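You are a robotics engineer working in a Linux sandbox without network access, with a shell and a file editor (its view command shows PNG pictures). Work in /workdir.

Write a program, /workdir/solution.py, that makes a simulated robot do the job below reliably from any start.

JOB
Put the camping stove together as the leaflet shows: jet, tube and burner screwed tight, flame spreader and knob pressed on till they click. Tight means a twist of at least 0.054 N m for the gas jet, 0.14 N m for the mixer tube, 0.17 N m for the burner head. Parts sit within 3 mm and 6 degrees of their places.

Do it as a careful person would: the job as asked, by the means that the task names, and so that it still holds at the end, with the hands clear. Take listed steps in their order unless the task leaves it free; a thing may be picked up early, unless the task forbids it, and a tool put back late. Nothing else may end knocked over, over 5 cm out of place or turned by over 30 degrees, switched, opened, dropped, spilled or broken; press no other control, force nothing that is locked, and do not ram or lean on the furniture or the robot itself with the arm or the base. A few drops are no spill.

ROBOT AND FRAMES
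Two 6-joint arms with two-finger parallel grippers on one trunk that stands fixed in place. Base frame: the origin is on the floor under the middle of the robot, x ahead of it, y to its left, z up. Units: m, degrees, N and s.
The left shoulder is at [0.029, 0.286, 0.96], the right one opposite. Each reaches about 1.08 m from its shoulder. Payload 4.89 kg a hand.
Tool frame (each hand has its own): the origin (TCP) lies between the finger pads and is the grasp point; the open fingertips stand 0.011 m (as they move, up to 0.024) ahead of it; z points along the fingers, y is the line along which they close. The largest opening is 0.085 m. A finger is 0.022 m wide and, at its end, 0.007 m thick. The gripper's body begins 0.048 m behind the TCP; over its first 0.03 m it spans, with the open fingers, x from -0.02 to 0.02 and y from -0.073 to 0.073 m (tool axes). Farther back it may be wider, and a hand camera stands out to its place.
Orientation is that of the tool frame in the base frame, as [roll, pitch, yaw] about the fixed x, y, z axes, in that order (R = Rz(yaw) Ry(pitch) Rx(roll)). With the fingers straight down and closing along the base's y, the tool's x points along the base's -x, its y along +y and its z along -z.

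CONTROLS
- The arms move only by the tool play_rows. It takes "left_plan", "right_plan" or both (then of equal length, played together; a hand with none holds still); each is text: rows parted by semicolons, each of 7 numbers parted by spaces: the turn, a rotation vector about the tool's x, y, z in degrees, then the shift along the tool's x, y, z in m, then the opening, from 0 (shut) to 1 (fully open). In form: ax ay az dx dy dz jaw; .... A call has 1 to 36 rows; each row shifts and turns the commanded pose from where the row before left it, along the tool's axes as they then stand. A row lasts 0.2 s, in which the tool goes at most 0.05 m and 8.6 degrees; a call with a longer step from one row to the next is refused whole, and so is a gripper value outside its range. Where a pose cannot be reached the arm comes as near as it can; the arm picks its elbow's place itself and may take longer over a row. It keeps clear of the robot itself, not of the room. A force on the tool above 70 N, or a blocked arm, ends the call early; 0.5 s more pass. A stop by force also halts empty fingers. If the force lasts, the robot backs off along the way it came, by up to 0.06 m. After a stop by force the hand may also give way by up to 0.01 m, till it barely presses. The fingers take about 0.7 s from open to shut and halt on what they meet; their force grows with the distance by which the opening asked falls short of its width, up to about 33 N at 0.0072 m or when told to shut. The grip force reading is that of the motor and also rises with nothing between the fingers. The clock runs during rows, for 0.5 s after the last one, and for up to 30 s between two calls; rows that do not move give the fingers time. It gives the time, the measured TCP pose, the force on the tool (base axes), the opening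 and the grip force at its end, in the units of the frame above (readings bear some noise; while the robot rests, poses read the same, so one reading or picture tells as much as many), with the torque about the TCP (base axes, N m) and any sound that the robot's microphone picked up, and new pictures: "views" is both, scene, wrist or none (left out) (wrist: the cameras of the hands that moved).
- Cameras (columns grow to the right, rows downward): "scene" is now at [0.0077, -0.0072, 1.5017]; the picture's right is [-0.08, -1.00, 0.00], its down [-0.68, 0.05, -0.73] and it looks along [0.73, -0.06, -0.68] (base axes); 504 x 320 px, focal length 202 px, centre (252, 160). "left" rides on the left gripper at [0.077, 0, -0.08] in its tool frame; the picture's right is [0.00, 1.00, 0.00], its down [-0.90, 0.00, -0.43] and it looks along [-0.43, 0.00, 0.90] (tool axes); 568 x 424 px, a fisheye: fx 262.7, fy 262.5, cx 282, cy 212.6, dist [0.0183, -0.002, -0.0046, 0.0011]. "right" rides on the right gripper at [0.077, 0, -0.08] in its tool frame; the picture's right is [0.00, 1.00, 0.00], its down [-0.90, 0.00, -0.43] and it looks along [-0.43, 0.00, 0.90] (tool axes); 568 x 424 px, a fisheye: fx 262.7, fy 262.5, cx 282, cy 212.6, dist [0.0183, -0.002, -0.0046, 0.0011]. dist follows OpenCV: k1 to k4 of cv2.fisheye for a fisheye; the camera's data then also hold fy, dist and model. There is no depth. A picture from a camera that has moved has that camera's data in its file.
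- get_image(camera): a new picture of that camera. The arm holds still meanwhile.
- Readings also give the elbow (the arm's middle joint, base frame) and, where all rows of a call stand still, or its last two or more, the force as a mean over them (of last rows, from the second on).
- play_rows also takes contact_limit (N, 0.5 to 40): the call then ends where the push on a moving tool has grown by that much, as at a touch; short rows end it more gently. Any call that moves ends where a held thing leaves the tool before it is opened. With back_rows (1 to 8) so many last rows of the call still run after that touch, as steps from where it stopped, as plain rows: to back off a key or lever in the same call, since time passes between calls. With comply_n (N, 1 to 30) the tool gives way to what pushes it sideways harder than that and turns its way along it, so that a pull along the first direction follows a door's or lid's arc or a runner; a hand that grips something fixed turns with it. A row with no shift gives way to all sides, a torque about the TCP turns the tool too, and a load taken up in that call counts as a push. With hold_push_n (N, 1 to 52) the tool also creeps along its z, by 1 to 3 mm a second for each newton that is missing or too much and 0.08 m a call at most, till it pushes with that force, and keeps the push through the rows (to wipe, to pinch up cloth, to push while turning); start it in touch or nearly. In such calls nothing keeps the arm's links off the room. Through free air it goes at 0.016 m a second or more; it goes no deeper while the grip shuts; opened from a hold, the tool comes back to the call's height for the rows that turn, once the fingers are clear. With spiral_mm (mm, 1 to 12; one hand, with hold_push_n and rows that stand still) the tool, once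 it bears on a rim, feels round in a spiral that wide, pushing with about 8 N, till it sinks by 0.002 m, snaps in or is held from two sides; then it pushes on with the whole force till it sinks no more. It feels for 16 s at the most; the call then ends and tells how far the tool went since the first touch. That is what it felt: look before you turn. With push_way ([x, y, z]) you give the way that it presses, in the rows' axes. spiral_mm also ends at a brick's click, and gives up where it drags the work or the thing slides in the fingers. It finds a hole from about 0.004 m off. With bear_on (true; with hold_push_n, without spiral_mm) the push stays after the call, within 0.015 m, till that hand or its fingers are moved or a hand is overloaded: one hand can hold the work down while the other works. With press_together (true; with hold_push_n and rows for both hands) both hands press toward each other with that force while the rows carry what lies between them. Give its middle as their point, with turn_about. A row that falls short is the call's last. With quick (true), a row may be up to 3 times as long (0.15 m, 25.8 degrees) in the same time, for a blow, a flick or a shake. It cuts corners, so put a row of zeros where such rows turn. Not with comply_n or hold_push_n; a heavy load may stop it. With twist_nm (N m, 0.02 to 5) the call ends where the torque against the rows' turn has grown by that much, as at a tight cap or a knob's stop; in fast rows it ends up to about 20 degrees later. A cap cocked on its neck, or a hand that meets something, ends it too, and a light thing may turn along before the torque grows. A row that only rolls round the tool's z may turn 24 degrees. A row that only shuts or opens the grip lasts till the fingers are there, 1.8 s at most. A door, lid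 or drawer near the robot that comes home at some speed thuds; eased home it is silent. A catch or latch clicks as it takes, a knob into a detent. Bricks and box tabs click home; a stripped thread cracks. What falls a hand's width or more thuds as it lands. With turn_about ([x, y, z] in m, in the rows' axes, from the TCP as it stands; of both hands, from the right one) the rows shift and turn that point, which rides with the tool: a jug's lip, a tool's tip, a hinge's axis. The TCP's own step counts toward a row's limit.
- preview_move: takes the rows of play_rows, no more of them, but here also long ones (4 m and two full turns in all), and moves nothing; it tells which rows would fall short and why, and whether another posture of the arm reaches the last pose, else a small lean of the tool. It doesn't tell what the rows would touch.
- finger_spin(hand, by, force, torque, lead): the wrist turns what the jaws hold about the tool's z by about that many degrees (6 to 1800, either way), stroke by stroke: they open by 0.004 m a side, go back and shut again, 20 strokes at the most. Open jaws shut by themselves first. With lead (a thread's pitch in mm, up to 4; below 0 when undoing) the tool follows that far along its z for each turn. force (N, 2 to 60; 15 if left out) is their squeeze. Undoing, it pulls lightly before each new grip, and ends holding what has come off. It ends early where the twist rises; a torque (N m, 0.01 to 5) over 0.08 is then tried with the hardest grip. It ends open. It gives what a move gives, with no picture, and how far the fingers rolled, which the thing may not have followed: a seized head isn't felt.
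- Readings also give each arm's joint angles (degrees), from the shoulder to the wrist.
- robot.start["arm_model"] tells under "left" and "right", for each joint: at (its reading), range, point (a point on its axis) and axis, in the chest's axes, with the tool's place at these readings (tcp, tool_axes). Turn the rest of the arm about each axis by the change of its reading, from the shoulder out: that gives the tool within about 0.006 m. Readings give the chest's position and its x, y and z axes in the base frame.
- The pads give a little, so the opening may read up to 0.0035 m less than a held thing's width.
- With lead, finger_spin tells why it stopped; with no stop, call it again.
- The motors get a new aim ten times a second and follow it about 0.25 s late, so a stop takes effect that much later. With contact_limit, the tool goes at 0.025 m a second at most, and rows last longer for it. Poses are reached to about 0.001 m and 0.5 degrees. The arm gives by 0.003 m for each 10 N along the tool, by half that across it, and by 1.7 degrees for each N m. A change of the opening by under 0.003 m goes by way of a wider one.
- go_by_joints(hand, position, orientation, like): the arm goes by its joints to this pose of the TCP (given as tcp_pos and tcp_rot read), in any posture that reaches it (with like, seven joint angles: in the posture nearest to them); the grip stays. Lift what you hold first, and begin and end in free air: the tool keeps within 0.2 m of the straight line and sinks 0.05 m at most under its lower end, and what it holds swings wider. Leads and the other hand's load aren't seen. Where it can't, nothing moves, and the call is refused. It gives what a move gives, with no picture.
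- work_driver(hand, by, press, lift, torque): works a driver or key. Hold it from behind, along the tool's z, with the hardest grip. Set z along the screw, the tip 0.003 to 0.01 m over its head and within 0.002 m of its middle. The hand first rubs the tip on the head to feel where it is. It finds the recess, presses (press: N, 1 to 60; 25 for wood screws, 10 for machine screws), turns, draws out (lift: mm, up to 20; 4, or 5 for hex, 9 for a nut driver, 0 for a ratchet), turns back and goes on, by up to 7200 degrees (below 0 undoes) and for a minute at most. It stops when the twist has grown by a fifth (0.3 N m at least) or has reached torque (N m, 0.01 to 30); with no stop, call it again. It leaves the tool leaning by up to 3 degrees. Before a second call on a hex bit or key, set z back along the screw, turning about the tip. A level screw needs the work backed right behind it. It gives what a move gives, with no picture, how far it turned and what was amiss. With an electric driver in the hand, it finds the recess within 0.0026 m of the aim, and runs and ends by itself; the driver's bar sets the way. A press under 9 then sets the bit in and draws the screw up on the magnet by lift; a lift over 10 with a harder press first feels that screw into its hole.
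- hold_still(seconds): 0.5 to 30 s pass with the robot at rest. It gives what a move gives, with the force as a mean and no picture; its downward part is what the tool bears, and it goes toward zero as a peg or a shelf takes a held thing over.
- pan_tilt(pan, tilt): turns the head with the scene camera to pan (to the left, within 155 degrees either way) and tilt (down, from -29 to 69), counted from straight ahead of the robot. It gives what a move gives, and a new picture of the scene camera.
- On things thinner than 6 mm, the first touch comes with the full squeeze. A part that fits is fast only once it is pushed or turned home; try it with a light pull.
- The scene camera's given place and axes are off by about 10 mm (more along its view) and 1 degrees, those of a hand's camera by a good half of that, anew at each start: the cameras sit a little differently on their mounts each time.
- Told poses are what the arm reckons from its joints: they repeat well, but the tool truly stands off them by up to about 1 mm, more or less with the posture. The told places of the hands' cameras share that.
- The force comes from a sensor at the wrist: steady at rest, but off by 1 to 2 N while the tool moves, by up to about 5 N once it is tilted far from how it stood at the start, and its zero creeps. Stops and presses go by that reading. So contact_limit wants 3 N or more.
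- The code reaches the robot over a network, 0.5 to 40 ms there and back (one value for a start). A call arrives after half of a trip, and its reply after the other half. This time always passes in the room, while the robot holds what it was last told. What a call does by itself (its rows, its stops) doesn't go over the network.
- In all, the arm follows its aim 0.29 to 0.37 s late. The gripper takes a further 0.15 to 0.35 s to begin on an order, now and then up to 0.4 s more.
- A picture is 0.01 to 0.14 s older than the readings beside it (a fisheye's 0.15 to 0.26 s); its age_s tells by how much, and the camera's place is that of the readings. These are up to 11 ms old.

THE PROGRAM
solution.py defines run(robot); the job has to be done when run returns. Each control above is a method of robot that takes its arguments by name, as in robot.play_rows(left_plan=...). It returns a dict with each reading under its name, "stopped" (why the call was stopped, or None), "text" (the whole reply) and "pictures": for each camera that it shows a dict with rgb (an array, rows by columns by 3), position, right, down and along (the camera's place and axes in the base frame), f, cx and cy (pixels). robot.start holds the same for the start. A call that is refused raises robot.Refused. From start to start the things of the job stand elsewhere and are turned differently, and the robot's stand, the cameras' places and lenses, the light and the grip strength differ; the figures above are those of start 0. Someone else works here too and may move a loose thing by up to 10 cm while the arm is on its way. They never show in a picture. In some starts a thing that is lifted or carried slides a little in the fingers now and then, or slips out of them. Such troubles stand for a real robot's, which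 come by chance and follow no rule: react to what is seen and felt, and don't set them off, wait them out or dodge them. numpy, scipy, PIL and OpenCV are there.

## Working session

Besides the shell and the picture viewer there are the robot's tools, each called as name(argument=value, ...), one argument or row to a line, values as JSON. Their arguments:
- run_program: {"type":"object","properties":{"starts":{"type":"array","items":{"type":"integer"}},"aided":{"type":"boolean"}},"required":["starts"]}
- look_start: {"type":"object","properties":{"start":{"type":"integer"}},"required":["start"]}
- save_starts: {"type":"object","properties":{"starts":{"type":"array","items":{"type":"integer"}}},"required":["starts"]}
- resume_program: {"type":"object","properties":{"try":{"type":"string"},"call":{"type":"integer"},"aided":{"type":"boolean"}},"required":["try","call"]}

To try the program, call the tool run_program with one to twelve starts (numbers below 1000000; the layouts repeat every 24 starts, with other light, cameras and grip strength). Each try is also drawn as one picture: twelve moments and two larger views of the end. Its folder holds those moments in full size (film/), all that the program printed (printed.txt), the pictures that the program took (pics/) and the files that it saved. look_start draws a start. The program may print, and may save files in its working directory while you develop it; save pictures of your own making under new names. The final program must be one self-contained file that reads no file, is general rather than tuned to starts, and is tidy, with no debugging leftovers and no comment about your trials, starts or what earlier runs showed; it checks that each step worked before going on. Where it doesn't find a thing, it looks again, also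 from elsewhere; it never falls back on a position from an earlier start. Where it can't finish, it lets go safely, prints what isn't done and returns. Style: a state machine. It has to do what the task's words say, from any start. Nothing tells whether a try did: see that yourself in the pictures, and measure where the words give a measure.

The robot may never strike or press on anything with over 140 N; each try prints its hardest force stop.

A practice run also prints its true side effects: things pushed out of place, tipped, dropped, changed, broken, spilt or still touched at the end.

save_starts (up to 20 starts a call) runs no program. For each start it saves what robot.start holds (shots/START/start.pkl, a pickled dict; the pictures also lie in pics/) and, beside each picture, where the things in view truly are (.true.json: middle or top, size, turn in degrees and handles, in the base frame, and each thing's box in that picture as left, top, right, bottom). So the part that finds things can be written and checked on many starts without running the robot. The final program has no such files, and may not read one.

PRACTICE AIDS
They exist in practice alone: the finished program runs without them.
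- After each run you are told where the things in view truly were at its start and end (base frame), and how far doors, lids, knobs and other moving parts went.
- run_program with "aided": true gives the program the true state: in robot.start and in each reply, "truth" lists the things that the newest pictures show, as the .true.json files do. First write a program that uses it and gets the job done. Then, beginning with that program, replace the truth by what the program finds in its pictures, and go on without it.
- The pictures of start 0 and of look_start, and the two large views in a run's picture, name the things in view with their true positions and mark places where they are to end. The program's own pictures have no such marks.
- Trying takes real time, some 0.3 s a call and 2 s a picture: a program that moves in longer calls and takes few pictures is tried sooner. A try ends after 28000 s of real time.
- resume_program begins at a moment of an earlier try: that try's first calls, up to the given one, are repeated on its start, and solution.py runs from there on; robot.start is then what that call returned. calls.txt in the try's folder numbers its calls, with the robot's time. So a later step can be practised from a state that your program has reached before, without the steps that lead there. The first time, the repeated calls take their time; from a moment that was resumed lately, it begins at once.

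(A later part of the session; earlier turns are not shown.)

```bash
cd /workdir/dev; cat see.py
```

```text
# ---------------------------------------------------------------- finding things

BENCH_HEIGHT = 0.75
BENCH_X, BENCH_Y = (0.48, 1.2), (-0.6, 0.6)


def bench_grid(cell, z):
    x, y = np.meshgrid(np.arange(*BENCH_X, cell), np.arange(*BENCH_Y, cell), indexing='ij')
    return np.stack([x, y, np.full_like(x, z)], axis=-1)


def view_weights(views, grid):
    """Each view's share in the points of a grid; the nearest views count most."""
    weights = np.float32([view.shows(grid) / np.linalg.norm(grid - view.eye, axis=-1) ** 2 for view in views])
    return weights / (weights.sum(axis=0) + 1e-6)


def warmth_from_above(views, grid):
    return sum(weight * warmth(view.tone(view.project(grid))) for weight, view in zip(view_weights(views, grid), views))


def best_match(image, grid, pattern):
    """Where on the bench a pattern, given as a function of x and y, fits a top view best."""
    window = np.moveaxis(np.mgrid[-64:65, -64:65], 0, -1) * (grid[1, 0, 0] - grid[0, 0, 0])
    best = -np.inf, None, None
    for yaw in np.arange(-40, 41, 1.5):
        kernel = pattern(*np.moveaxis(window @ spin(yaw)[:2, :2], -1, 0))
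        kernel = (kernel > 0) / np.sum(kernel > 0) - (kernel < 0) / np.sum(kernel < 0)
        score = cv2.filter2D(image, -1, np.float32(kernel))
        if score.max() > best[0]:
            best = score.max(), grid[np.unravel_index(score.argmax(), score.shape)], spin(yaw)
    return best


def find_board(views):
    """The kit's board: a grey rectangle with wood all round it."""
    def pattern(x, y):
        outside = np.maximum(np.abs(x) - MAT_HALF[0], np.abs(y) - MAT_HALF[1])
        return outside * (np.abs(outside) < 0.03)

    grid = bench_grid(0.005, BENCH_HEIGHT)
    score, p, R = best_match(warmth_from_above(views, grid), grid, pattern)
    return Thing(MAT, p, R) if score > 0.15 else None


def find_leaflet(views, board):
    """The foot of the leaflet: white paper behind a strip of wood."""
    grid = bench_grid(0.004, board.p[2] - BOARD_THICKNESS)
    paper = ramp(warmth_from_above(views, grid), 0.5, 0.3) * (board.local(grid)[..., 0] > 0.13)
    _, p, R = best_match(paper, grid, lambda x, y: np.where((x > 0) & (np.abs(y) < 0.21), 1, -1) * (np.abs(x) < 0.014) * (np.abs(y) < 0.24))
    return Thing(LEAFLET, p, R)


def calibrate(views, board):
    """Finds where one camera truly sits on its hand; gives the board as that hand sees it."""
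    mount, fingers = views[0].mount, Thing(OPEN_FINGERS)
    mat = Thing(MAT, board.p, board.R)
    spots = mat.world(lifted(np.mgrid[-0.11:0.11:0.02, -0.23:0.23:0.02].reshape(2, -1).T, 0))
    mount.grey = mount.grey * np.median(np.vstack([view.tone(view.project(spots))[view.shows(spots)] for view in views]), axis=0)
    level = [0.002, 0.002, 0.005, 0.002, 0.002, 0.003]
    sights = [(view, mat, False) for view in views] + [(view, fingers, True) for view in views]
    adjust({mount: [0.005] * 6, mat: level}, sights, (4, 3, 2))
    pegs, base = Thing(PEGS, mat.p, mat.R), Thing(BASE, mat.world(np.array([0.005, 0, 0])), mat.R)
    sights += [(view, thing, False) for view in views for thing in (pegs, base)]
    adjust({mount: [0.005] * 6, mat: level, pegs: level, base: level}, sights, (3, 2, 2))
    return mat


def likeness(material, view, tone, grid, board):
    """How much a view's colours at a grid of points look like a material and unlike what lies behind, from 0 to 1."""
    red, blue = np.log(tone[..., 0] / tone[..., 1]), np.log(tone[..., 2] / tone[..., 1])
    light = np.log(tone.mean(axis=-1))
    if material == 'brass':
        return ramp(-blue - 0.5 * red, 0.35, 0.6) * ramp(red, 0.8, 0.6)
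    if material == 'red':
        return ramp(red + 0.3 * blue, 0.3, 0.7)
    if material == 'blue':
        return ramp(blue - red, 0.3, 0.8)
    if material == 'black':
        return ramp(light, -0.55, -1.0) * ramp(np.abs(red - blue), 0.7, 0.4)
    plain = ramp(red - blue, 0.52, 0.3) * ramp(red - blue, -0.15, -0.05)
    rays = grid - view.eye
    behind = view.eye + rays * (board.p[2] - view.eye[2]) / np.minimum(rays[..., 2:], -MM)
    on_mat = np.all(np.abs(board.local(behind)[..., :2]) < MAT_HALF + 2 * MM, axis=-1)
    if material == 'white':
        return plain * np.where(on_mat, ramp(red - blue, 0.03, 0.1), 1) * ramp(light, -0.35, 0.1)
    blur = 2 * MM / np.linalg.norm(grid[1, 0] - grid[0, 0])
    busy = cv2.GaussianBlur(np.abs(light - cv2.GaussianBlur(light, (0, 0), blur)), (0, 0), blur)
    return plain * np.where(on_mat, np.maximum(ramp(red - blue, 0.03, 0.1), ramp(busy, 0.02, 0.05)), 1) * ramp(light, -1.2, -0.8)


class Window:
    """A square of cells that faces an eye. Its features: edge direction (two channels) and likeness."""

    def __init__(self, eye, centre, cell, size):
        self.eye, self.centre, self.cell, self.size = eye, centre, cell, size
        self.axes, self.distance = axes_along(unit(centre - eye)), np.linalg.norm(centre - eye)

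    def cells(self, points):
        q = (points - self.eye) @ self.axes
        return q[..., :2] / q[..., 2:] * self.distance / self.cell + self.size / 2

    def read(self, view, material, board):
        steps = (np.arange(2 * self.size) + 0.5 - self.size) * self.cell / 2
        grid = self.centre + steps[:, None, None] * self.axes[:, 0] + steps[:, None] * self.axes[:, 1]
        tone = view.tone(view.project(grid))
        features = np.dstack([grain(tone, self.cell / 2 * view.focal[0] / self.distance), likeness(material, view, tone, grid, board)])
        return cv2.resize(np.float32(features * view.shows(grid)[..., None]), (self.size,) * 2, interpolation=cv2.INTER_AREA)

    def draw(self, thing):
        """What `read` should give for a thing, weighted so that their product is a score."""
        def splat(points, weights=None):
            return np.histogram2d(*self.cells(points).T, 2 * self.size, [(0, self.size)] * 2, weights=weights)[0]

        points, tangents = thing.shape.edges(thing.local(self.eye), self.cell / 2)
        run = self.cells(thing.world(points + tangents * self.cell / 2)) - self.cells(thing.world(points))
        twice = (run @ (1, 1j)) ** 2 / (np.linalg.norm(run, axis=1) + 1e-9)
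        edges = cv2.GaussianBlur(np.dstack([splat(thing.world(points), part) for part in (twice.real, twice.imag)]), (0, 0), 1.3)
        inside = cv2.morphologyEx(np.float32(splat(thing.skin(round(self.cell / 2, 4))) > 0), cv2.MORPH_CLOSE, np.ones((3, 3)))
        around = cv2.dilate(inside, disc(6)) - inside
        colour = inside - around * inside.sum() / around.sum()
        features = np.dstack([edges / np.linalg.norm(edges), 0.6 * colour / np.linalg.norm(colour)])
        return cv2.resize(np.float32(features), (self.size,) * 2, interpolation=cv2.INTER_AREA) / 8


CELLS_TO_RIM, PATTERN_SIZE = 11, 28
DIRECTIONS = np.array([spin(turn) @ spin(tilt, 'y') @ UP for tilt in range(0, 181, 9)
                       for turn in np.linspace(0, 360, int(40 * np.sin(np.radians(tilt))) + 1, endpoint=False)])


@cache
def patterns(part):
    """How a part looks with its axis along each of the DIRECTIONS, in a window's axes."""
    window = Window(-0.2 * UP, np.zeros(3), part.span / CELLS_TO_RIM, PATTERN_SIZE)
    drawn, result = {}, []
    for axis in DIRECTIONS:
        tilt, turn = round(np.degrees(np.arccos(axis[2]))), bearing(axis)
        if tilt not in drawn:
            drawn[tilt] = window.draw(part.posed(np.zeros(3), window.axes @ spin(tilt, 'y') @ UP))
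        turned = cv2.warpAffine(drawn[tilt], cv2.getRotationMatrix2D((PATTERN_SIZE / 2 - 0.5,) * 2, turn, 1), (PATTERN_SIZE,) * 2)
        result.append((turned @ spin(2 * turn).T).ravel())
    return np.float32(result)


def best_views(views, point, count):
    """The nearest views that show the space round a point."""
    cloud = point + 0.015 * DIRECTIONS[::20]
    return sorted((view for view in views if view.shows(cloud).mean() > 0.6),
                  key=lambda view: np.linalg.norm(view.eye - point) / view.shows(cloud).mean())[:count]


def search(part, views, spot, radius, board):
    """Likely poses of a part near a spot, with its lowest point at that height or up to a board's thickness under it."""
    cell = part.span / CELLS_TO_RIM
    table, drop = spot[2] - BOARD_THICKNESS, part.drop(DIRECTIONS)
    sideways, heights = np.arange(-radius, radius, cell), np.arange(drop.min() - MM, drop.max() + 0.015, max(cell, 0.0015))
    middles = np.stack(np.meshgrid(spot[0] + sideways, spot[1] + sideways, table + heights), axis=-1).reshape(-1, 3)
    total = np.zeros((len(DIRECTIONS), len(middles)), np.float32)
    for view in views:
        shifts = 2 * int((radius + 0.008) / cell) + 1
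        window = Window(view.eye, middles.mean(axis=0), cell, PATTERN_SIZE + shifts - 1)
        patches = np.lib.stride_tricks.sliding_window_view(window.read(view, part.material, board), (PATTERN_SIZE, PATTERN_SIZE, 3))
        scores = patterns(part)[np.argmax(DIRECTIONS @ window.axes @ DIRECTIONS.T, axis=1)] @ patches.reshape(shifts ** 2, -1).T
        total += scores[:, np.clip(np.int32(np.round(window.cells(middles) - PATTERN_SIZE / 2)), 0, shifts - 1) @ (shifts, 1)]
    total *= np.abs(middles[:, 2] - drop[:, None] - table - 0.0065) < 0.0085
    best, found = total.max(axis=1), []
    while len(found) < 4:
        k = best.argmax()
        found.append((best[k] / len(views), part.posed(middles[total[k].argmax()], DIRECTIONS[k])))
        best[DIRECTIONS @ DIRECTIONS[k] > 0.85] = -1
    return found


def score(thing, views, board):
    """How well the pictures bear out a thing's place."""
    windows = [Window(view.eye, thing.middle, thing.shape.span / CELLS_TO_RIM / 1.5, 42) for view in views]
    return np.mean([np.sum(w.read(view, thing.shape.material, board) * w.draw(thing)) / 1.5 for w, view in zip(windows, views)])


def clashes(thing, other):
    """Whether a part can't be there, because another thing is."""
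    if other.shape.material == thing.shape.material and thing.shape is not JET:
        if np.linalg.norm(thing.middle - other.middle) < max(thing.shape.radius, other.shape.radius):
            return True
    return other.shape.holds(other.local(thing.skin(2 * MM))).mean() > 0.12


class TopView:
    """The table round the board as some views show it."""

    CELL = 0.002

    def __init__(self, views, board):
        self.views, self.board = views, board
        self.grid = board.p + np.moveaxis(np.mgrid[-0.28:0.24:self.CELL, -0.48:0.48:self.CELL, 0:1:1], 0, -1)[:, :, 0]
        tones = [view.tone(view.project(self.grid)) for view in views]
        self.layers = list(zip(views, tones, view_weights(views, self.grid)))
        wood = np.uint8(sum(weight * warmth(tone) for _, tone, weight in self.layers) > 0.45)
        wood[np.all(np.abs(board.local(self.grid)[..., :2]) < MAT_HALF + 0.006, axis=-1)] = 1
        pieces = cv2.connectedComponents(cv2.morphologyEx(wood, cv2.MORPH_OPEN, np.ones((7, 7))))[1]
        outline = cv2.convexHull(cv2.findNonZero(np.uint8(pieces == pieces[tuple(self.cells(board.p))])))
        self.table = cv2.fillConvexPoly(np.zeros_like(wood), outline, 1) * (sum(weight > 0 for _, _, weight in self.layers) > 1)

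    def cells(self, points):
        return np.clip(np.int32((points[..., :2] - self.grid[0, 0, :2]) / self.CELL + 0.5), 0, np.subtract(self.grid.shape[:2], 1))

    def candidates(self, part, others):
        """Spots where the colours suggest a part."""
        like = sum(weight * likeness(part.material, view, tone, self.grid, self.board) for view, tone, weight in self.layers)
        taken = np.zeros_like(self.table)
        for other in others:
            taken[tuple(self.cells(other.skin(4 * MM if other.shape is LEAFLET else 2 * MM)).T)] = 1
        free = self.table * (1 - cv2.dilate(cv2.morphologyEx(taken, cv2.MORPH_CLOSE, np.ones((7, 7))), np.ones((3, 3))))
        inner, outer = (cv2.GaussianBlur(like * free, (0, 0), size * part.radius / self.CELL) for size in (0.7, 1.6))
        peaks, spots = (inner - outer) * free, []
        while len(spots) < 10 and peaks.max() > 0.03:
            spots.append(self.grid[np.unravel_index(peaks.argmax(), peaks.shape)])
            peaks[np.linalg.norm(self.grid - spots[-1], axis=-1) < 0.012 + part.radius] = 0
        return spots


def ground(board, points):
    """The height of the board or the table under points."""
    on_board = np.all(np.abs(board.local(points)[..., :2]) < BOARD_HALF, axis=-1)
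    return board.p[2] - BOARD_THICKNESS * ~on_board


def resting(part, spot, tilt=0, way=0):
    axis = spin(way) @ spin(tilt, 'y') @ UP
    return part.posed(spot + part.drop(axis) * UP, axis)


def refine(thing, views, board):
    """Fits a guess to the pictures, freely and as it would rest on level ground; gives the better fit after its score."""
    part = thing.shape
    free, _ = fitted(thing, views, [0.003] * 3 + [0.15] * 3, (3, 2, 2))
    fits = [(score(free, views, board), free)]
    for tilt, bonus in ((0, 0.025), (part.lying, 0.015), (180, 0.005)):
        if abs(angle_between(thing.axis, UP) - tilt) < 30:
            level = resting(part, np.append(thing.middle[:2], ground(board, thing.middle)), tilt, bearing(thing.axis))
            level, _ = fitted(level, views, [0.003, 0.003, 0.0007, FIXED, FIXED, 0.15], (4, 3, 2, 2))
            fits.append((score(level, views, board) + bonus, level))
    return best_of(fits)


def polish(fit, views, board):
    """Tries the neighbours of a tilted part's fit, till none is better."""
    while abs(fit[1].axis[2]) < 0.999:
        value, thing = fit
        starts = [thing.moved(shift=way * 2 * MM) for way in (*thing.R.T, *-thing.R.T)]
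        starts += [thing.moved(turn=way * 7, about=thing.middle) for way in (*thing.R.T[:2], *-thing.R.T[:2])]
        fit = best_of([fit] + [refine(start, views, board) for start in starts])
        if fit[0] < value + 0.01:
            break
    return fit


def guesses(part, spots, views, board, others):
    """Fitted places for a part near these (spot, radius) pairs, after their scores."""
    rough = []
    for spot, radius in spots:
        seen = best_views(views, spot, 6)
        if len(seen) > 1:
            found = [(value, thing, seen) for value, thing in search(part, seen, spot, radius, board)]
            rough += [guess for guess in found if guess[0] > 0.75 * found[0][0] and not any(clashes(guess[1], other) for other in others)]
    least = 0.6 * max([0.2] + [value for value, _, _ in rough])
    return [refine(thing, seen, board) for value, thing, seen in sorted(rough, key=lambda guess: -guess[0])[:16] if value > least]


def in_hand(held, views):
    """Where a part sits between the pads: as it was taken, unless the pictures show that it has slid."""
    if not held.shape.round:
        return held
    down = -UP @ views[-1].hand.R
    starts = [held.moved(way * 3 * MM) for way in (0, down, 2 * down, 3 * down, *np.outer((1, -1), (1, 0, 0)))]
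    starts += [held.moved(turn=(0, turn, 0), about=held.middle) for turn in (-20, -10, 10, 20)]
    fits = [fitted(start, views, [MM, 0.3 * MM, MM, 0.005, 0.08, 0.005], (3, 2, 2), held=True) for start in starts]
    share, seen = best_of([(share + 0.03 * (k == 0), thing) for k, (thing, share) in enumerate(fits)])
    if share < 0.18:
        raise Trouble(f'the {held.shape.name} sits askew in the hand')
    return seen if np.linalg.norm(seen.p - held.p) > 2 * MM or angle_between(seen.axis, held.axis) > 4 else held


class Bench:
    """What is known of the table: the board with its fixtures, the stove so far, and where each step's part lies."""

    SEARCH_ORDER = (COLLAR, KNOB, GUARD, WICK), (DISH, BURNER), (SPREADER, TUBE), (JET,)

    def __init__(self, board, leaflet):
        self.board, self.stove, self.done = board, None, ()
        self.mishaps = []   # poses of the tool at which this step went wrong
        self.refuted = []   # places where this step's part was looked for in vain
        self.fixtures = [leaflet, board.carry(Thing(PEGS)), board.carry(Thing(HOLDERS))]
        self.loose = {step: board.carry(Thing(SUPPORT, place * MM)) for step, place in zip(STEPS[-3:], HOLDER_PLACES[::-1])}

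    def things(self, but=None):
        return [*self.fixtures, self.stove, *(thing for step, thing in self.loose.items() if step is not but)]

    def terrain(self, but=None):
        return Terrain(self.board, self.things(but), self.mishaps)

    def mark_done(self, step):
        self.done += (step,)
        self.stove = self.stove.carry(Thing(stove_shape(self.done)))
        self.loose.pop(step)
        self.mishaps, self.refuted = [], []

    def find_stove(self, views):
        """Looks all over the board for the base: a dark star."""
        def pattern(x, y):
            return np.where(BASE.holds(np.dstack([x, y, np.full_like(x, 6 * MM)])), 1, -1) * (np.hypot(x, y) < 0.09)

        grid = bench_grid(0.002, self.board.p[2] + 0.01)
        light = sum(weight * view.tone(view.project(grid)).mean(axis=-1) for weight, view in zip(view_weights(views, grid), views))
        _, p, R = best_match(ramp(light, 0.9, 0.5) * (ground(self.board, grid) == self.board.p[2]), grid, pattern)
        self.stove = Thing(stove_shape(self.done), np.append(p[:2], self.board.p[2]), R)
        self.refit_stove(best_views(views, self.stove.p + 0.02 * UP, 6), reach=0.016)

    def refit_stove(self, views, reach=0.01):
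        self.stove.p[2] = self.board.p[2]
        stove, share = fitted(slid(self.stove, views, reach, 9), views, [0.003, 0.003, 0.0004, FIXED, FIXED, 0.05], (3, 2, 2))
        if share < 0.19:
            raise Trouble('the stove is not where it was')
        self.stove = stove

    def under(self, thing):
        """The spot at which to search for a thing."""
        return np.append(thing.middle[:2], max(thing.skin(2 * MM)[:, 2].min() + 0.004, self.board.p[2]))

    def refit(self, step, views, doubt):
        """Finds a part's place exactly, in close views; tells whether it is there. With each doubt, less will do."""
        part, thing = step.part, self.loose[step]
        if part is SUPPORT:
            return fitted(thing, views, [0.5 * MM] * 3 + [0.04] * 3, (8, 5, 3, 2, 2))[1] > 0.12
        fit = best_of(guesses(part, [(self.under(thing), 0.012)], views, self.board, self.things(step)))
        if fit[0] < max(0.56 - 0.05 * doubt, 0.4) * part.usual:
            self.refuted.append(thing.middle)
            return False
        thing = polish(fit, views, self.board)[1]
        self.loose[step] = part.posed(thing.middle, -thing.axis) if part in (WICK, COLLAR) and thing.axis[2] < 0 else thing
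        return True

    def still_there(self, thing, view):
        """Whether a last picture bears out a part's place, as far as it shows it."""
        if thing.shape is SUPPORT or view.shows(thing.skin(3 * MM)).mean() < 0.5:
            return True
        return score(thing, [view], self.board) > 0.45 * thing.shape.usual

    def is_placed(self, step):
        """Whether a part that was looked for as loose is on its place."""
        thing = self.stove.see(self.loose[step])
        off = np.min([np.linalg.norm(thing.middle - step.place(height).middle) for height in (step.seat, step.loose)])
        return off < 2.5 * MM and angle_between(thing.axis, np.sign(thing.axis[2]) * UP if step.part in (WICK, COLLAR) else UP) < 6

    def is_seated(self, step, height, views, doubt):
        """Whether close views show a part on the stove at this height. With each doubt, less will do."""
        place = step.place(height)
        shape = Shape(*step.part.solids, covers=[solid.placed(place.see(Thing(None))) for solid in self.stove.shape.bulk])
        goal = self.stove.carry(Thing(shape, place.p, place.R))
        fits = [fitted(goal.moved(rise * MM * UP), views, [0.7 * MM, 0.7 * MM, MM, 0.03, 0.03, 0.02], (3, 2, 2))
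                for rise in ((0, 4, 8) if step.part.round else (0,))]
        seen = best_of([(share, thing) for thing, share in fits])[1]
        least = max(0.38 - 0.04 * doubt, 0.25) * (1 if step.part.round else 0.4) * step.part.usual
        return (np.linalg.norm(seen.p - goal.p) < 2.7 * MM and angle_between(seen.axis, UP) < 5
                and score(Thing(step.part, seen.p, seen.R), views, self.board) > least)

    def spots_on_stove(self, part):
        """Spots for a part that has fallen on the stove or against it."""
        skin, spots = self.stove.skin(4 * MM), []
        for spot in self.stove.world(lifted(np.mgrid[-4:5, -4:5].reshape(2, -1).T * 0.022, 0)):
            near = skin[np.linalg.norm((skin - spot)[:, :2], axis=1) < part.radius + 0.012]
            if len(near):
                spots += [np.append(spot[:2], z) for z in np.arange(spot[2], near[:, 2].max() + 0.013, 0.015)]
        return spots

    def find_parts(self, views, strayed):
        """Looks all over the table for the round parts that are still loose; for that of `strayed` also on the stove."""
        top, before = TopView(views, self.board), self.loose
        self.loose = {step: thing for step, thing in before.items() if step.part is SUPPORT}
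        for group in self.SEARCH_ORDER:
            found, others = [], self.things()
            for step in STEPS:
                if step.part in group and step not in self.done:
                    spots = top.candidates(step.part, others) + ([self.under(before[step])] if step in before else [])
                    spots = [(spot, 0.012) for spot in spots + (self.spots_on_stove(step.part) if step is strayed else [])]
                    spots += [(self.under(other), 0.02) for other in others if step.part is JET and other.shape in (DISH, GUARD)]
                    for value, thing in guesses(step.part, spots, views, self.board, others):
                        vain = sum(np.linalg.norm(thing.middle - place) < 0.01 for place in self.refuted)
                        found.append((value / step.part.usual - 0.08 * vain, step, thing))
            for value, step, thing in sorted(found, key=lambda guess: -guess[0]):
                if value > 0.35 and step not in self.loose and not any(clashes(thing, other) for other in self.things()):
                    self.loose[step] = thing
```

```bash
cd /workdir/dev; cat head.py kit.py view.py
```

```text
"""Puts the camping stove together: finds each part with the hands' cameras, fits it by touch and checks it."""
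from copy import copy
from dataclasses import dataclass, replace
from functools import cache

import cv2
import numpy as np
from scipy.spatial.transform import Rotation

MM = 0.001
UP = np.array([0.0, 0.0, 1.0])


class Trouble(Exception):
    """A step went otherwise than planned."""


def unit(v):
    return v / np.maximum(np.linalg.norm(v, axis=-1, keepdims=True), 1e-12)


def dot(a, b):
    return np.sum(a * b, axis=-1)


def ramp(value, low, high):
    return np.clip((value - low) / (high - low), 0, 1)


def best_of(scored):
    return max(scored, key=lambda entry: entry[0], default=(-np.inf, None))


def heading(degrees):
    angle = np.radians(degrees)
    return np.stack([np.cos(angle), np.sin(angle), 0 * angle], axis=-1)


def bearing(v):
    return np.degrees(np.arctan2(v[..., 1], v[..., 0]))


def angle_between(a, b):
    return np.degrees(np.arccos(np.clip(dot(a, b), -1, 1)))


def spin(degrees, about='z'):
    return Rotation.from_rotvec(np.multiply.outer(degrees, np.eye(3)['xyz'.index(about)]), degrees=True).as_matrix()


def turn_of(R):
    return Rotation.from_matrix(R).as_rotvec(degrees=True)


def axes_along(z):
    """Axes whose z points this way."""
    x = unit(np.cross(z, (0.6, 0.64, 0.48)))
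    return np.column_stack([x, np.cross(z, x), z])


def disc(radius):
    return cv2.getStructuringElement(cv2.MORPH_ELLIPSE, (2 * radius + 1,) * 2)


# ---------------------------------------------------------------- the gripper and the kit (drawn in mm)

FULL_OPENING = 0.0852


def finger_reach(width):
    """How far the fingertips stand ahead of the TCP at this opening."""
    return np.sqrt(0.05715 ** 2 - (width / 2 - 0.0053) ** 2) - 0.0324


@cache
def gripper_pieces(opening):
    """Two fingers and their two linkages, at an opening in mm."""
    half, tip = opening / 2, finger_reach(opening * MM) / MM
    finger = [(half, tip), (half + 7, tip), (half + 13, tip - 8), (half + 13, tip - 38), (half, tip - 38)]
    links = [(half - 2, tip - 34), (half + 32, tip - 42), (half + 32, tip - 58), (55, -80), (0, -80), (0, -60)]
    flat = np.array([[0, 0, 1], [1, 0, 0], [0, 1, 0]])
    return [Shape(Slab(np.multiply(outline, (side, 1)), -thick, thick, turn=flat))
            for outline, thick in ((finger, 11), (links, 19.5)) for side in (1, -1)]


WRIST = Shape(rod(39, -190, -100), Slab(box(-31, 31, -37, 37), -100, -79),
              Slab(box(30, 100, -18, 18), -125, -84), Slab(box(-55, -30, -25, 25), -123, -83))
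OPEN_FINGERS = Wire([(np.multiply(a, (1, side, 1)), np.multiply(b, (1, side, 1))) for side in (1, -1) for a, b in [
    ((11, 40, 7.8), (11, 48, 7.8)), ((11, 44.1, 6), (11, 44.1, -22)), ((11, 49.1, 6), (11, 49.1, 1)),
    ((-11, 42.9, 5), (-11, 42.9, -22)), ((7, 42.6, 10.6), (-7, 42.6, 10.6))]], 0.5)

BOARD_THICKNESS, BOARD_HALF, MAT_HALF = 0.011, np.array([0.13, 0.25]), np.array([0.126, 0.246])
MAT_CORNERS = lifted(np.array(box(-1, 1, -1, 1)) * MAT_HALF / MM, 0)
MAT = Wire(zip(MAT_CORNERS, np.roll(MAT_CORNERS, -1, axis=0)), 4)
PEGS = Shape(ring(2.6, 7.1, 0, 11.2, at=(0, 205, 0)), rod(6.9, 0, 8.2, at=(0, 130, 0)),
             rod(6.9, 0, 8.2, at=(-75, -110, 0)), ring(2.7, 8.1, 0, 11.2, at=(-75, -175, 0)))
HOLDER_PLACES = np.array([(45, -110, 0), (45, -162, 0), (45, -214, 0)])
HOLDERS = Shape(*[Slab(box(-9.8, 9.8, -5.8, 5.8), 0, 17.3, box(-6.6, 6.6, -2, 2), at=at) for at in HOLDER_PLACES])
LEAFLET = Shape(Slab([(-3, 0), (193, 0), (193, 265), (170, 265), (-3, 6)], -220, 220, turn=spin(90, 'x')))
BASE = Shape(
    Spun([(0, 0), (24.9, 0), (24.9, 14.7), (9.6, 15), (9.6, 29), (7.2, 31.5), (7.2, 37.6), (3.1, 37.6), (3.1, 28), (0, 28)]),
    *[Slab(box(15, 75.7, -8.6, 8.6), 3.3, 9.8, turn=spin(a)) for a in (0, 120, 240)],
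    *[Slab(box(48.2, 67.8, -5.7, 5.7), 9, 30.7, box(51.6, 64.4, -1.6, 1.6), turn=spin(a)) for a in (0, 120, 240)],
    rod(4.7, 20, 72, at=(0, 0, 10), turn=spin(-90, 'y')), Slab(box(-87.1, -68.8, -9, 9), 2, 18),
    rod(4.1, 5, 30, at=(-78, 0, 10), turn=spin(90, 'x')), rod(2.6, 17, 34, at=(-78, 0, 0)))


class Part(Shape):
    """A part of the stove, standing on the origin.

    The pads take it at `width` less `squeeze`, between the heights of `band`. `usual` is the score that a good
    picture of it earns, and `lying` the tilt at which it rests on its side.
    """

    def __init__(self, name, material, solid, width, band, usual, lying=90, squeeze=7.5):
        super().__init__(solid)
        self.name, self.material, self.usual, self.lying = name, material, usual, lying
        self.round = isinstance(solid, Spun)
        self.width, self.band, self.squeeze = width * MM, np.array(band) * MM, squeeze * MM
        self.outline = solid.outlines[0] * MM
        self.radius, self.height = self.outline.max(axis=0)
        self.middle = self.height / 2 * UP
        self.span = np.linalg.norm(self.outline - (0, self.height / 2), axis=1).max()

    def drop(self, axes):
        """How far the lowest point lies under the middle, for these directions of the axis."""
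        r, z = self.outline.T
        return np.max(np.hypot(axes[..., :1], axes[..., 1:2]) * r - axes[..., 2:] * (z - self.height / 2), axis=-1)

    def posed(self, middle, axis):
        return Thing(self, middle - self.height / 2 * axis, axes_along(axis))


DISH = Part('priming dish', 'brass', Spun([(10.35, 0.3), (23.9, 0.8), (24.1, 8.6), (21.85, 8.6), (22.1, 1.6), (10.35, 1.9)]),
            width=48, band=(1.5, 8.6), usual=0.75, lying=75)
WICK = Part('wick ring', 'white', ring(10.4, 18.2, 0, 9), width=36.6, band=(1.5, 9), usual=0.72, squeeze=5)
JET = Part('gas jet', 'brass', Spun([(0, 0.5), (2.8, 0.5), (2.8, 6), (6.4, 6), (6.4, 15), (3.6, 16.5), (3, 18), (0, 18.5)]),
           width=12.6, band=(7, 15.5), usual=0.5)
TUBE = Part('mixer tube', 'steel', Spun([(7.8, 0), (14, 0), (14, 2.8), (10.85, 2.8), (10.9, 30.6), (7.9, 34.5), (7.3, 45.7),
                                         (4.85, 45.7), (4.85, 29), (7.8, 25)]), width=22, band=(16, 30), usual=0.37, lying=96)
COLLAR = Part('air collar', 'red', Spun([(11.25, 0.4), (14.5, 0), (14.5, 13), (11.25, 12.6)]), width=29.6, band=(3, 13), usual=0.78)
GUARD = Part('wind guard', 'black', Spun([(8.4, 0.4), (16, 0.6), (23, 3.3), (28.7, 7.7), (28.7, 17.2), (27.3, 17.4), (27.3, 9),
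                                          (21.5, 4.6), (15, 2.1), (8.4, 1.1)]), width=57.2, band=(7.7, 17.2), usual=0.69, lying=65)
BURNER = Part('burner head', 'brass', Spun([(7, 0), (12, 0), (12.3, 7), (18.4, 15), (18.3, 29.3), (2.9, 28.6), (2.9, 20), (7, 12)]),
              width=37, band=(17, 29), usual=0.58)
SPREADER = Part('flame spreader', 'steel', Spun([(0, 0), (2.6, 0), (2.6, 9), (5.5, 9), (5.5, 11.7), (15, 11.7), (15, 19.5), (0, 22)]),
                width=30, band=(11.7, 19.5), usual=0.45)
KNOB = Part('valve knob', 'blue', Spun([(3, 1), (12.5, 1), (12.7, 15), (7, 17.2), (0, 17.7), (0, 11), (3, 11)]),
            width=25.4, band=(5, 15), usual=0.6)
SUPPORT = Part('pot support', 'steel', Slab([(-6, 0), (6, 0), (6, 77), (8, 83), (34, 99), (34, 108), (-10, 108), (-10, 20), (-6, 20)],
                                            -1.5, 1.5, turn=spin(90, 'x')), width=3, band=(88, 106), usual=0.3)
ROUND_PARTS = DISH, WICK, JET, TUBE, COLLAR, GUARD, BURNER, SPREADER, KNOB


@dataclass(frozen=True)
class Step:
    """One step of the leaflet. Heights are those of the part's foot over the base's, in mm."""

    part: Part
    seat: float         # where it ends
    loose: float        # where it rests before it is screwed or pressed home
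    stuck: float        # the lowest that it gets while it is off its place
    rim: float          # the highest that it may touch
    twist: float = 0    # N m to tighten it with, well over what is asked
    clicks: bool = False
    out: float = 0      # mm from the post ...
    way: float = 0      # ... in this direction

    def place(self, height):
        """The part in the base's frame."""
        return Thing(self.part, (self.out * heading(self.way) + height * UP) * MM, spin(self.way + 180))


THREAD_TURN = 1080
STEPS = (
    Step(DISH, 15.3, 15.3, stuck=24, rim=38),
    Step(WICK, 17.5, 23.5, stuck=29, rim=38),
    Step(JET, 32, 34, stuck=37.6, rim=38, twist=0.11),
    Step(TUBE, 30, 33, stuck=40, rim=51, twist=0.23),
    Step(COLLAR, 33, 33, stuck=42, rim=77),
    Step(GUARD, 62.5, 63.5, stuck=72, rim=80),
    Step(BURNER, 64.3, 67, stuck=73, rim=78, twist=0.28),
    Step(SPREADER, 85, 86, stuck=92, rim=95, clicks=True),
    Step(KNOB, 23, 24, stuck=32, rim=35, clicks=True, out=78, way=180),
    *(Step(SUPPORT, 11, 11, stuck=26, rim=36, out=58, way=way) for way in (0, 120, 240)))


@cache
def stove_shape(steps):
    """The base with these steps done. Parts that keep some play lend no edges."""
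    solids = {step: step.part.solids[0].placed(step.place(step.seat)) for step in steps}
    return Shape(*BASE.solids, *(solids[step] for step in steps if step.twist),
                 covers=[solids[step] for step in steps if not step.twist])


# ---------------------------------------------------------------- pictures

CAMERA_PLACE = np.array([0.077, 0.0, -0.08])
CAMERA_AXES = np.array([[0, 1, 0], [-0.9026, 0, -0.4305], [-0.4305, 0, 0.9026]]).T
FIXED = 1e-5


def sample(image, uv):
    flat = uv.reshape(len(uv), -1, 2).astype(np.float32)
    values = cv2.remap(image, flat, None, cv2.INTER_LINEAR, borderMode=cv2.BORDER_CONSTANT)
    return values.reshape(uv.shape[:-1] + image.shape[2:])


def warmth(tone):
    return np.log(tone[..., 0] / tone[..., 2])


def grain(tone, pixels=1):
    """The edges in an image whose cells are so many pixels wide, as vectors at twice the angle of their run."""
    du, dv = np.gradient(np.log(tone + 0.25), pixels, axis=(0, 1))
    strength = np.sum(du ** 2 + dv ** 2, axis=-1, keepdims=True) ** 0.5
    return np.dstack([np.sum(dv ** 2 - du ** 2, axis=-1), -2 * np.sum(du * dv, axis=-1)]) / (strength * (strength + 0.15) + 1e-6)


class Mount(Thing):
    """A camera's place in its tool frame, and the colour in which it sees the board."""

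    def __init__(self):
        super().__init__(None, CAMERA_PLACE, CAMERA_AXES)
        self.grey = np.full(3, 120, np.float32)


class View:
    """A picture of a hand's camera."""

    def __init__(self, picture, tcp, width, mount):
        told = np.array([picture['right'], picture['down'], picture['along']]).T
        self.hand = pose(tcp, Rotation.from_matrix(told @ CAMERA_AXES.T).as_matrix())
        self.mount, self.width = mount, width
        self.focal = np.array([picture['f'], picture['fy']])
        self.centre = np.array([picture['cx'], picture['cy']]) - 0.5
        self.bend = np.append(picture['dist'][::-1], 1)
        self.rgb = cv2.GaussianBlur(np.asarray(picture['rgb'], np.float32), (0, 0), 0.6)
        self.unmask()

    def unmask(self):
        """Marks as free all that the lens shows beside the gripper."""
        circle = cv2.circle(np.zeros(self.rgb.shape[:2], np.uint8), np.int32(self.centre), int(1.05 * self.focal[0]), 1, -1)
        self.frame = self.free = np.pad(circle[3:-3], ((3, 3), (0, 0)))
        for shape in gripper_pieces(round(self.width / MM)):
            self.mask(self.hand.carry(Thing(shape)))

    def mask(self, thing):
        outline = cv2.convexHull(np.int32(self.project(thing.skin(4 * MM))))
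        self.free = cv2.polylines(cv2.fillConvexPoly(self.free.copy(), outline, 0), [outline], True, 0, 5)

    @property
    def eye(self):
        return self.hand.world(self.mount.p)

    def project(self, points):
        q = (points - self.eye) @ (self.hand.R @ self.mount.R)
        off = np.hypot(q[..., 0], q[..., 1]) + 1e-12
        angle = np.minimum(np.arctan2(off, q[..., 2]), 1.5)
        return self.centre + self.focal * q[..., :2] * (angle * np.polyval(self.bend, angle ** 2) / off)[..., None]

    def tone(self, uv):
        """Colours relative to the grey of the board."""
        return (sample(self.rgb, uv) + 3) / self.mount.grey

    def shows(self, points, held=False):
        return sample(self.frame if held else self.free, self.project(points)) > 0

    def trace(self, points, tangents):
        """For model edges: their pixels, how these shift with them (per metre), and their run in the picture."""
        uv = self.project(points)
        slope = np.stack([self.project(points + 1e-5 * e) - uv for e in np.eye(3)], axis=-1) / 1e-5
        return uv, slope, unit(np.einsum('nij,nj->ni', slope, tangents))

    def find_edges(self, points, tangents, reach, wood=False):
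        """For model edges: how far across them (pixels) the picture has one, how clearly, and pixels per metre."""
        uv, slope, run = self.trace(points, tangents)
        across = run[:, ::-1] * (1, -1)
        steps = np.arange(-reach - 1, reach + 1.01, 0.5)
        strip = uv[:, None, None] + steps[:, None, None] * across[:, None, None] + np.array([[-1], [0], [1]]) * run[:, None, None]
        line = self.tone(strip).mean(axis=2)
        if wood:
            rise = np.maximum(warmth(line[:, :-2]) - warmth(line[:, 2:]), 0)
        else:
            rise = np.linalg.norm(line[:, 2:] - line[:, :-2], axis=-1) / (line[:, 1:-1].mean(axis=-1) + 0.3)
        before, here, after = rise[:, :-2], rise[:, 1:-1], rise[:, 2:]
        clear = here ** 2 / (here ** 2 + 0.06 ** 2) * (here >= before) * (here > after)
        best = np.argmax(np.sqrt(here) * clear * np.exp(-(steps[2:-2] / reach) ** 2), axis=1)
        before, here, after, clear = (a[np.arange(len(uv)), best] for a in (before, here, after, clear))
        offset = steps[2:-2][best] + 0.25 * np.clip((after - before) / (2 * here - before - after + 1e-9), -1, 1)
        return offset, clear, np.einsum('ni,nij->nj', across, slope)


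def adjust(leeway, sights, reaches):
    """Moves things and camera mounts till the model's edges lie on those of the pictures; gives the share that do.

    `leeway` tells for each thing or mount that may move how far it may be off (3 shifts, 3 turns).
    `sights` are (view, thing, held) triples: a held thing's place is in the tool frame.
    """
    slots = {thing: slice(6 * k, 6 * k + 6) for k, thing in enumerate(leeway)}
    stiffness = np.concatenate([1 / np.square(v) for v in leeway.values()])
    moved, models = np.zeros(len(stiffness)), []
    for view, thing, held in sights:
        eye = thing.local(view.mount.p if held else view.eye)
        models.append(thing.shape.edges(eye, 1.5 * np.linalg.norm(eye) / view.focal[0]))
    for reach in reaches:
        blocks = []
        for (view, thing, held), (points, tangents) in zip(sights, models):
            frame = view.hand if held else Thing(None)
            arms, points = points @ thing.R.T, frame.world(thing.world(points))
            offset, clear, slope = view.find_edges(points, tangents @ (frame.R @ thing.R).T, reach, thing.shape is MAT)
            rows = np.zeros((len(points), len(moved)))
            if thing in slots:
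                rows[:, slots[thing]] = np.hstack([slope @ frame.R, np.cross(arms, slope @ frame.R)])
            if view.mount in slots:
                rows[:, slots[view.mount]] = -np.hstack([slope @ view.hand.R, np.cross(points - view.eye, slope) @ view.hand.R])
            shown = view.shows(points, held)
            blocks.append((rows[shown], offset[shown], clear[shown]))
        rows, offset, clear = map(np.concatenate, zip(*blocks))
        step = np.zeros(len(moved))
        for _ in range(4):
            weight = clear / (1 + ((offset - rows @ step) / (0.15 * reach + 0.25)) ** 2) ** 2
            step = np.linalg.solve(rows.T * weight @ rows + np.diag(stiffness), rows.T @ (weight * offset) - stiffness * moved)
        moved += step
        for thing, slot in slots.items():
            after = thing.moved(step[slot][:3], np.degrees(step[slot][3:]))
            thing.p, thing.R = after.p, after.R
    return weight.sum() / (len(weight) + 20)


def fitted(thing, views, leeway, reaches, held=False):
    """A thing moved to where the views show it, and the share of its edges that they bear out."""
    thing = thing.moved()
    return thing, adjust({thing: leeway}, [(view, thing, held) for view in views], reaches)


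def slid(thing, views, reach, turn):
    """A thing shifted over level ground, and turned there, to where most of its edges lie on those of the pictures."""
    moves = np.mgrid[-reach:reach:21j, -reach:reach:21j, -turn:turn:19j].reshape(3, -1)
    total = np.zeros(moves.shape[1])
    for view in views:
        points, tangents = thing.shape.edges(thing.local(view.eye), 3 * MM)
        uv, slope, run = view.trace(thing.world(points), tangents @ thing.R.T)
        slope[..., 2] = np.einsum('nij,nj->ni', slope, np.cross(np.radians(UP), points @ thing.R.T))
        edges = cv2.GaussianBlur(grain((view.rgb + 3) / view.mount.grey) * view.free[..., None], (0, 0), 0.8)
        found = sample(edges, uv[:, None] + np.swapaxes(slope @ moves, 1, 2))
        twice = (run @ (1j, 1)) ** 2
        total += twice.real @ found[..., 0] + twice.imag @ found[..., 1]
    x, y, degrees = moves[:, total.argmax()]
    return thing.moved((x, y, 0), degrees * UP)
```

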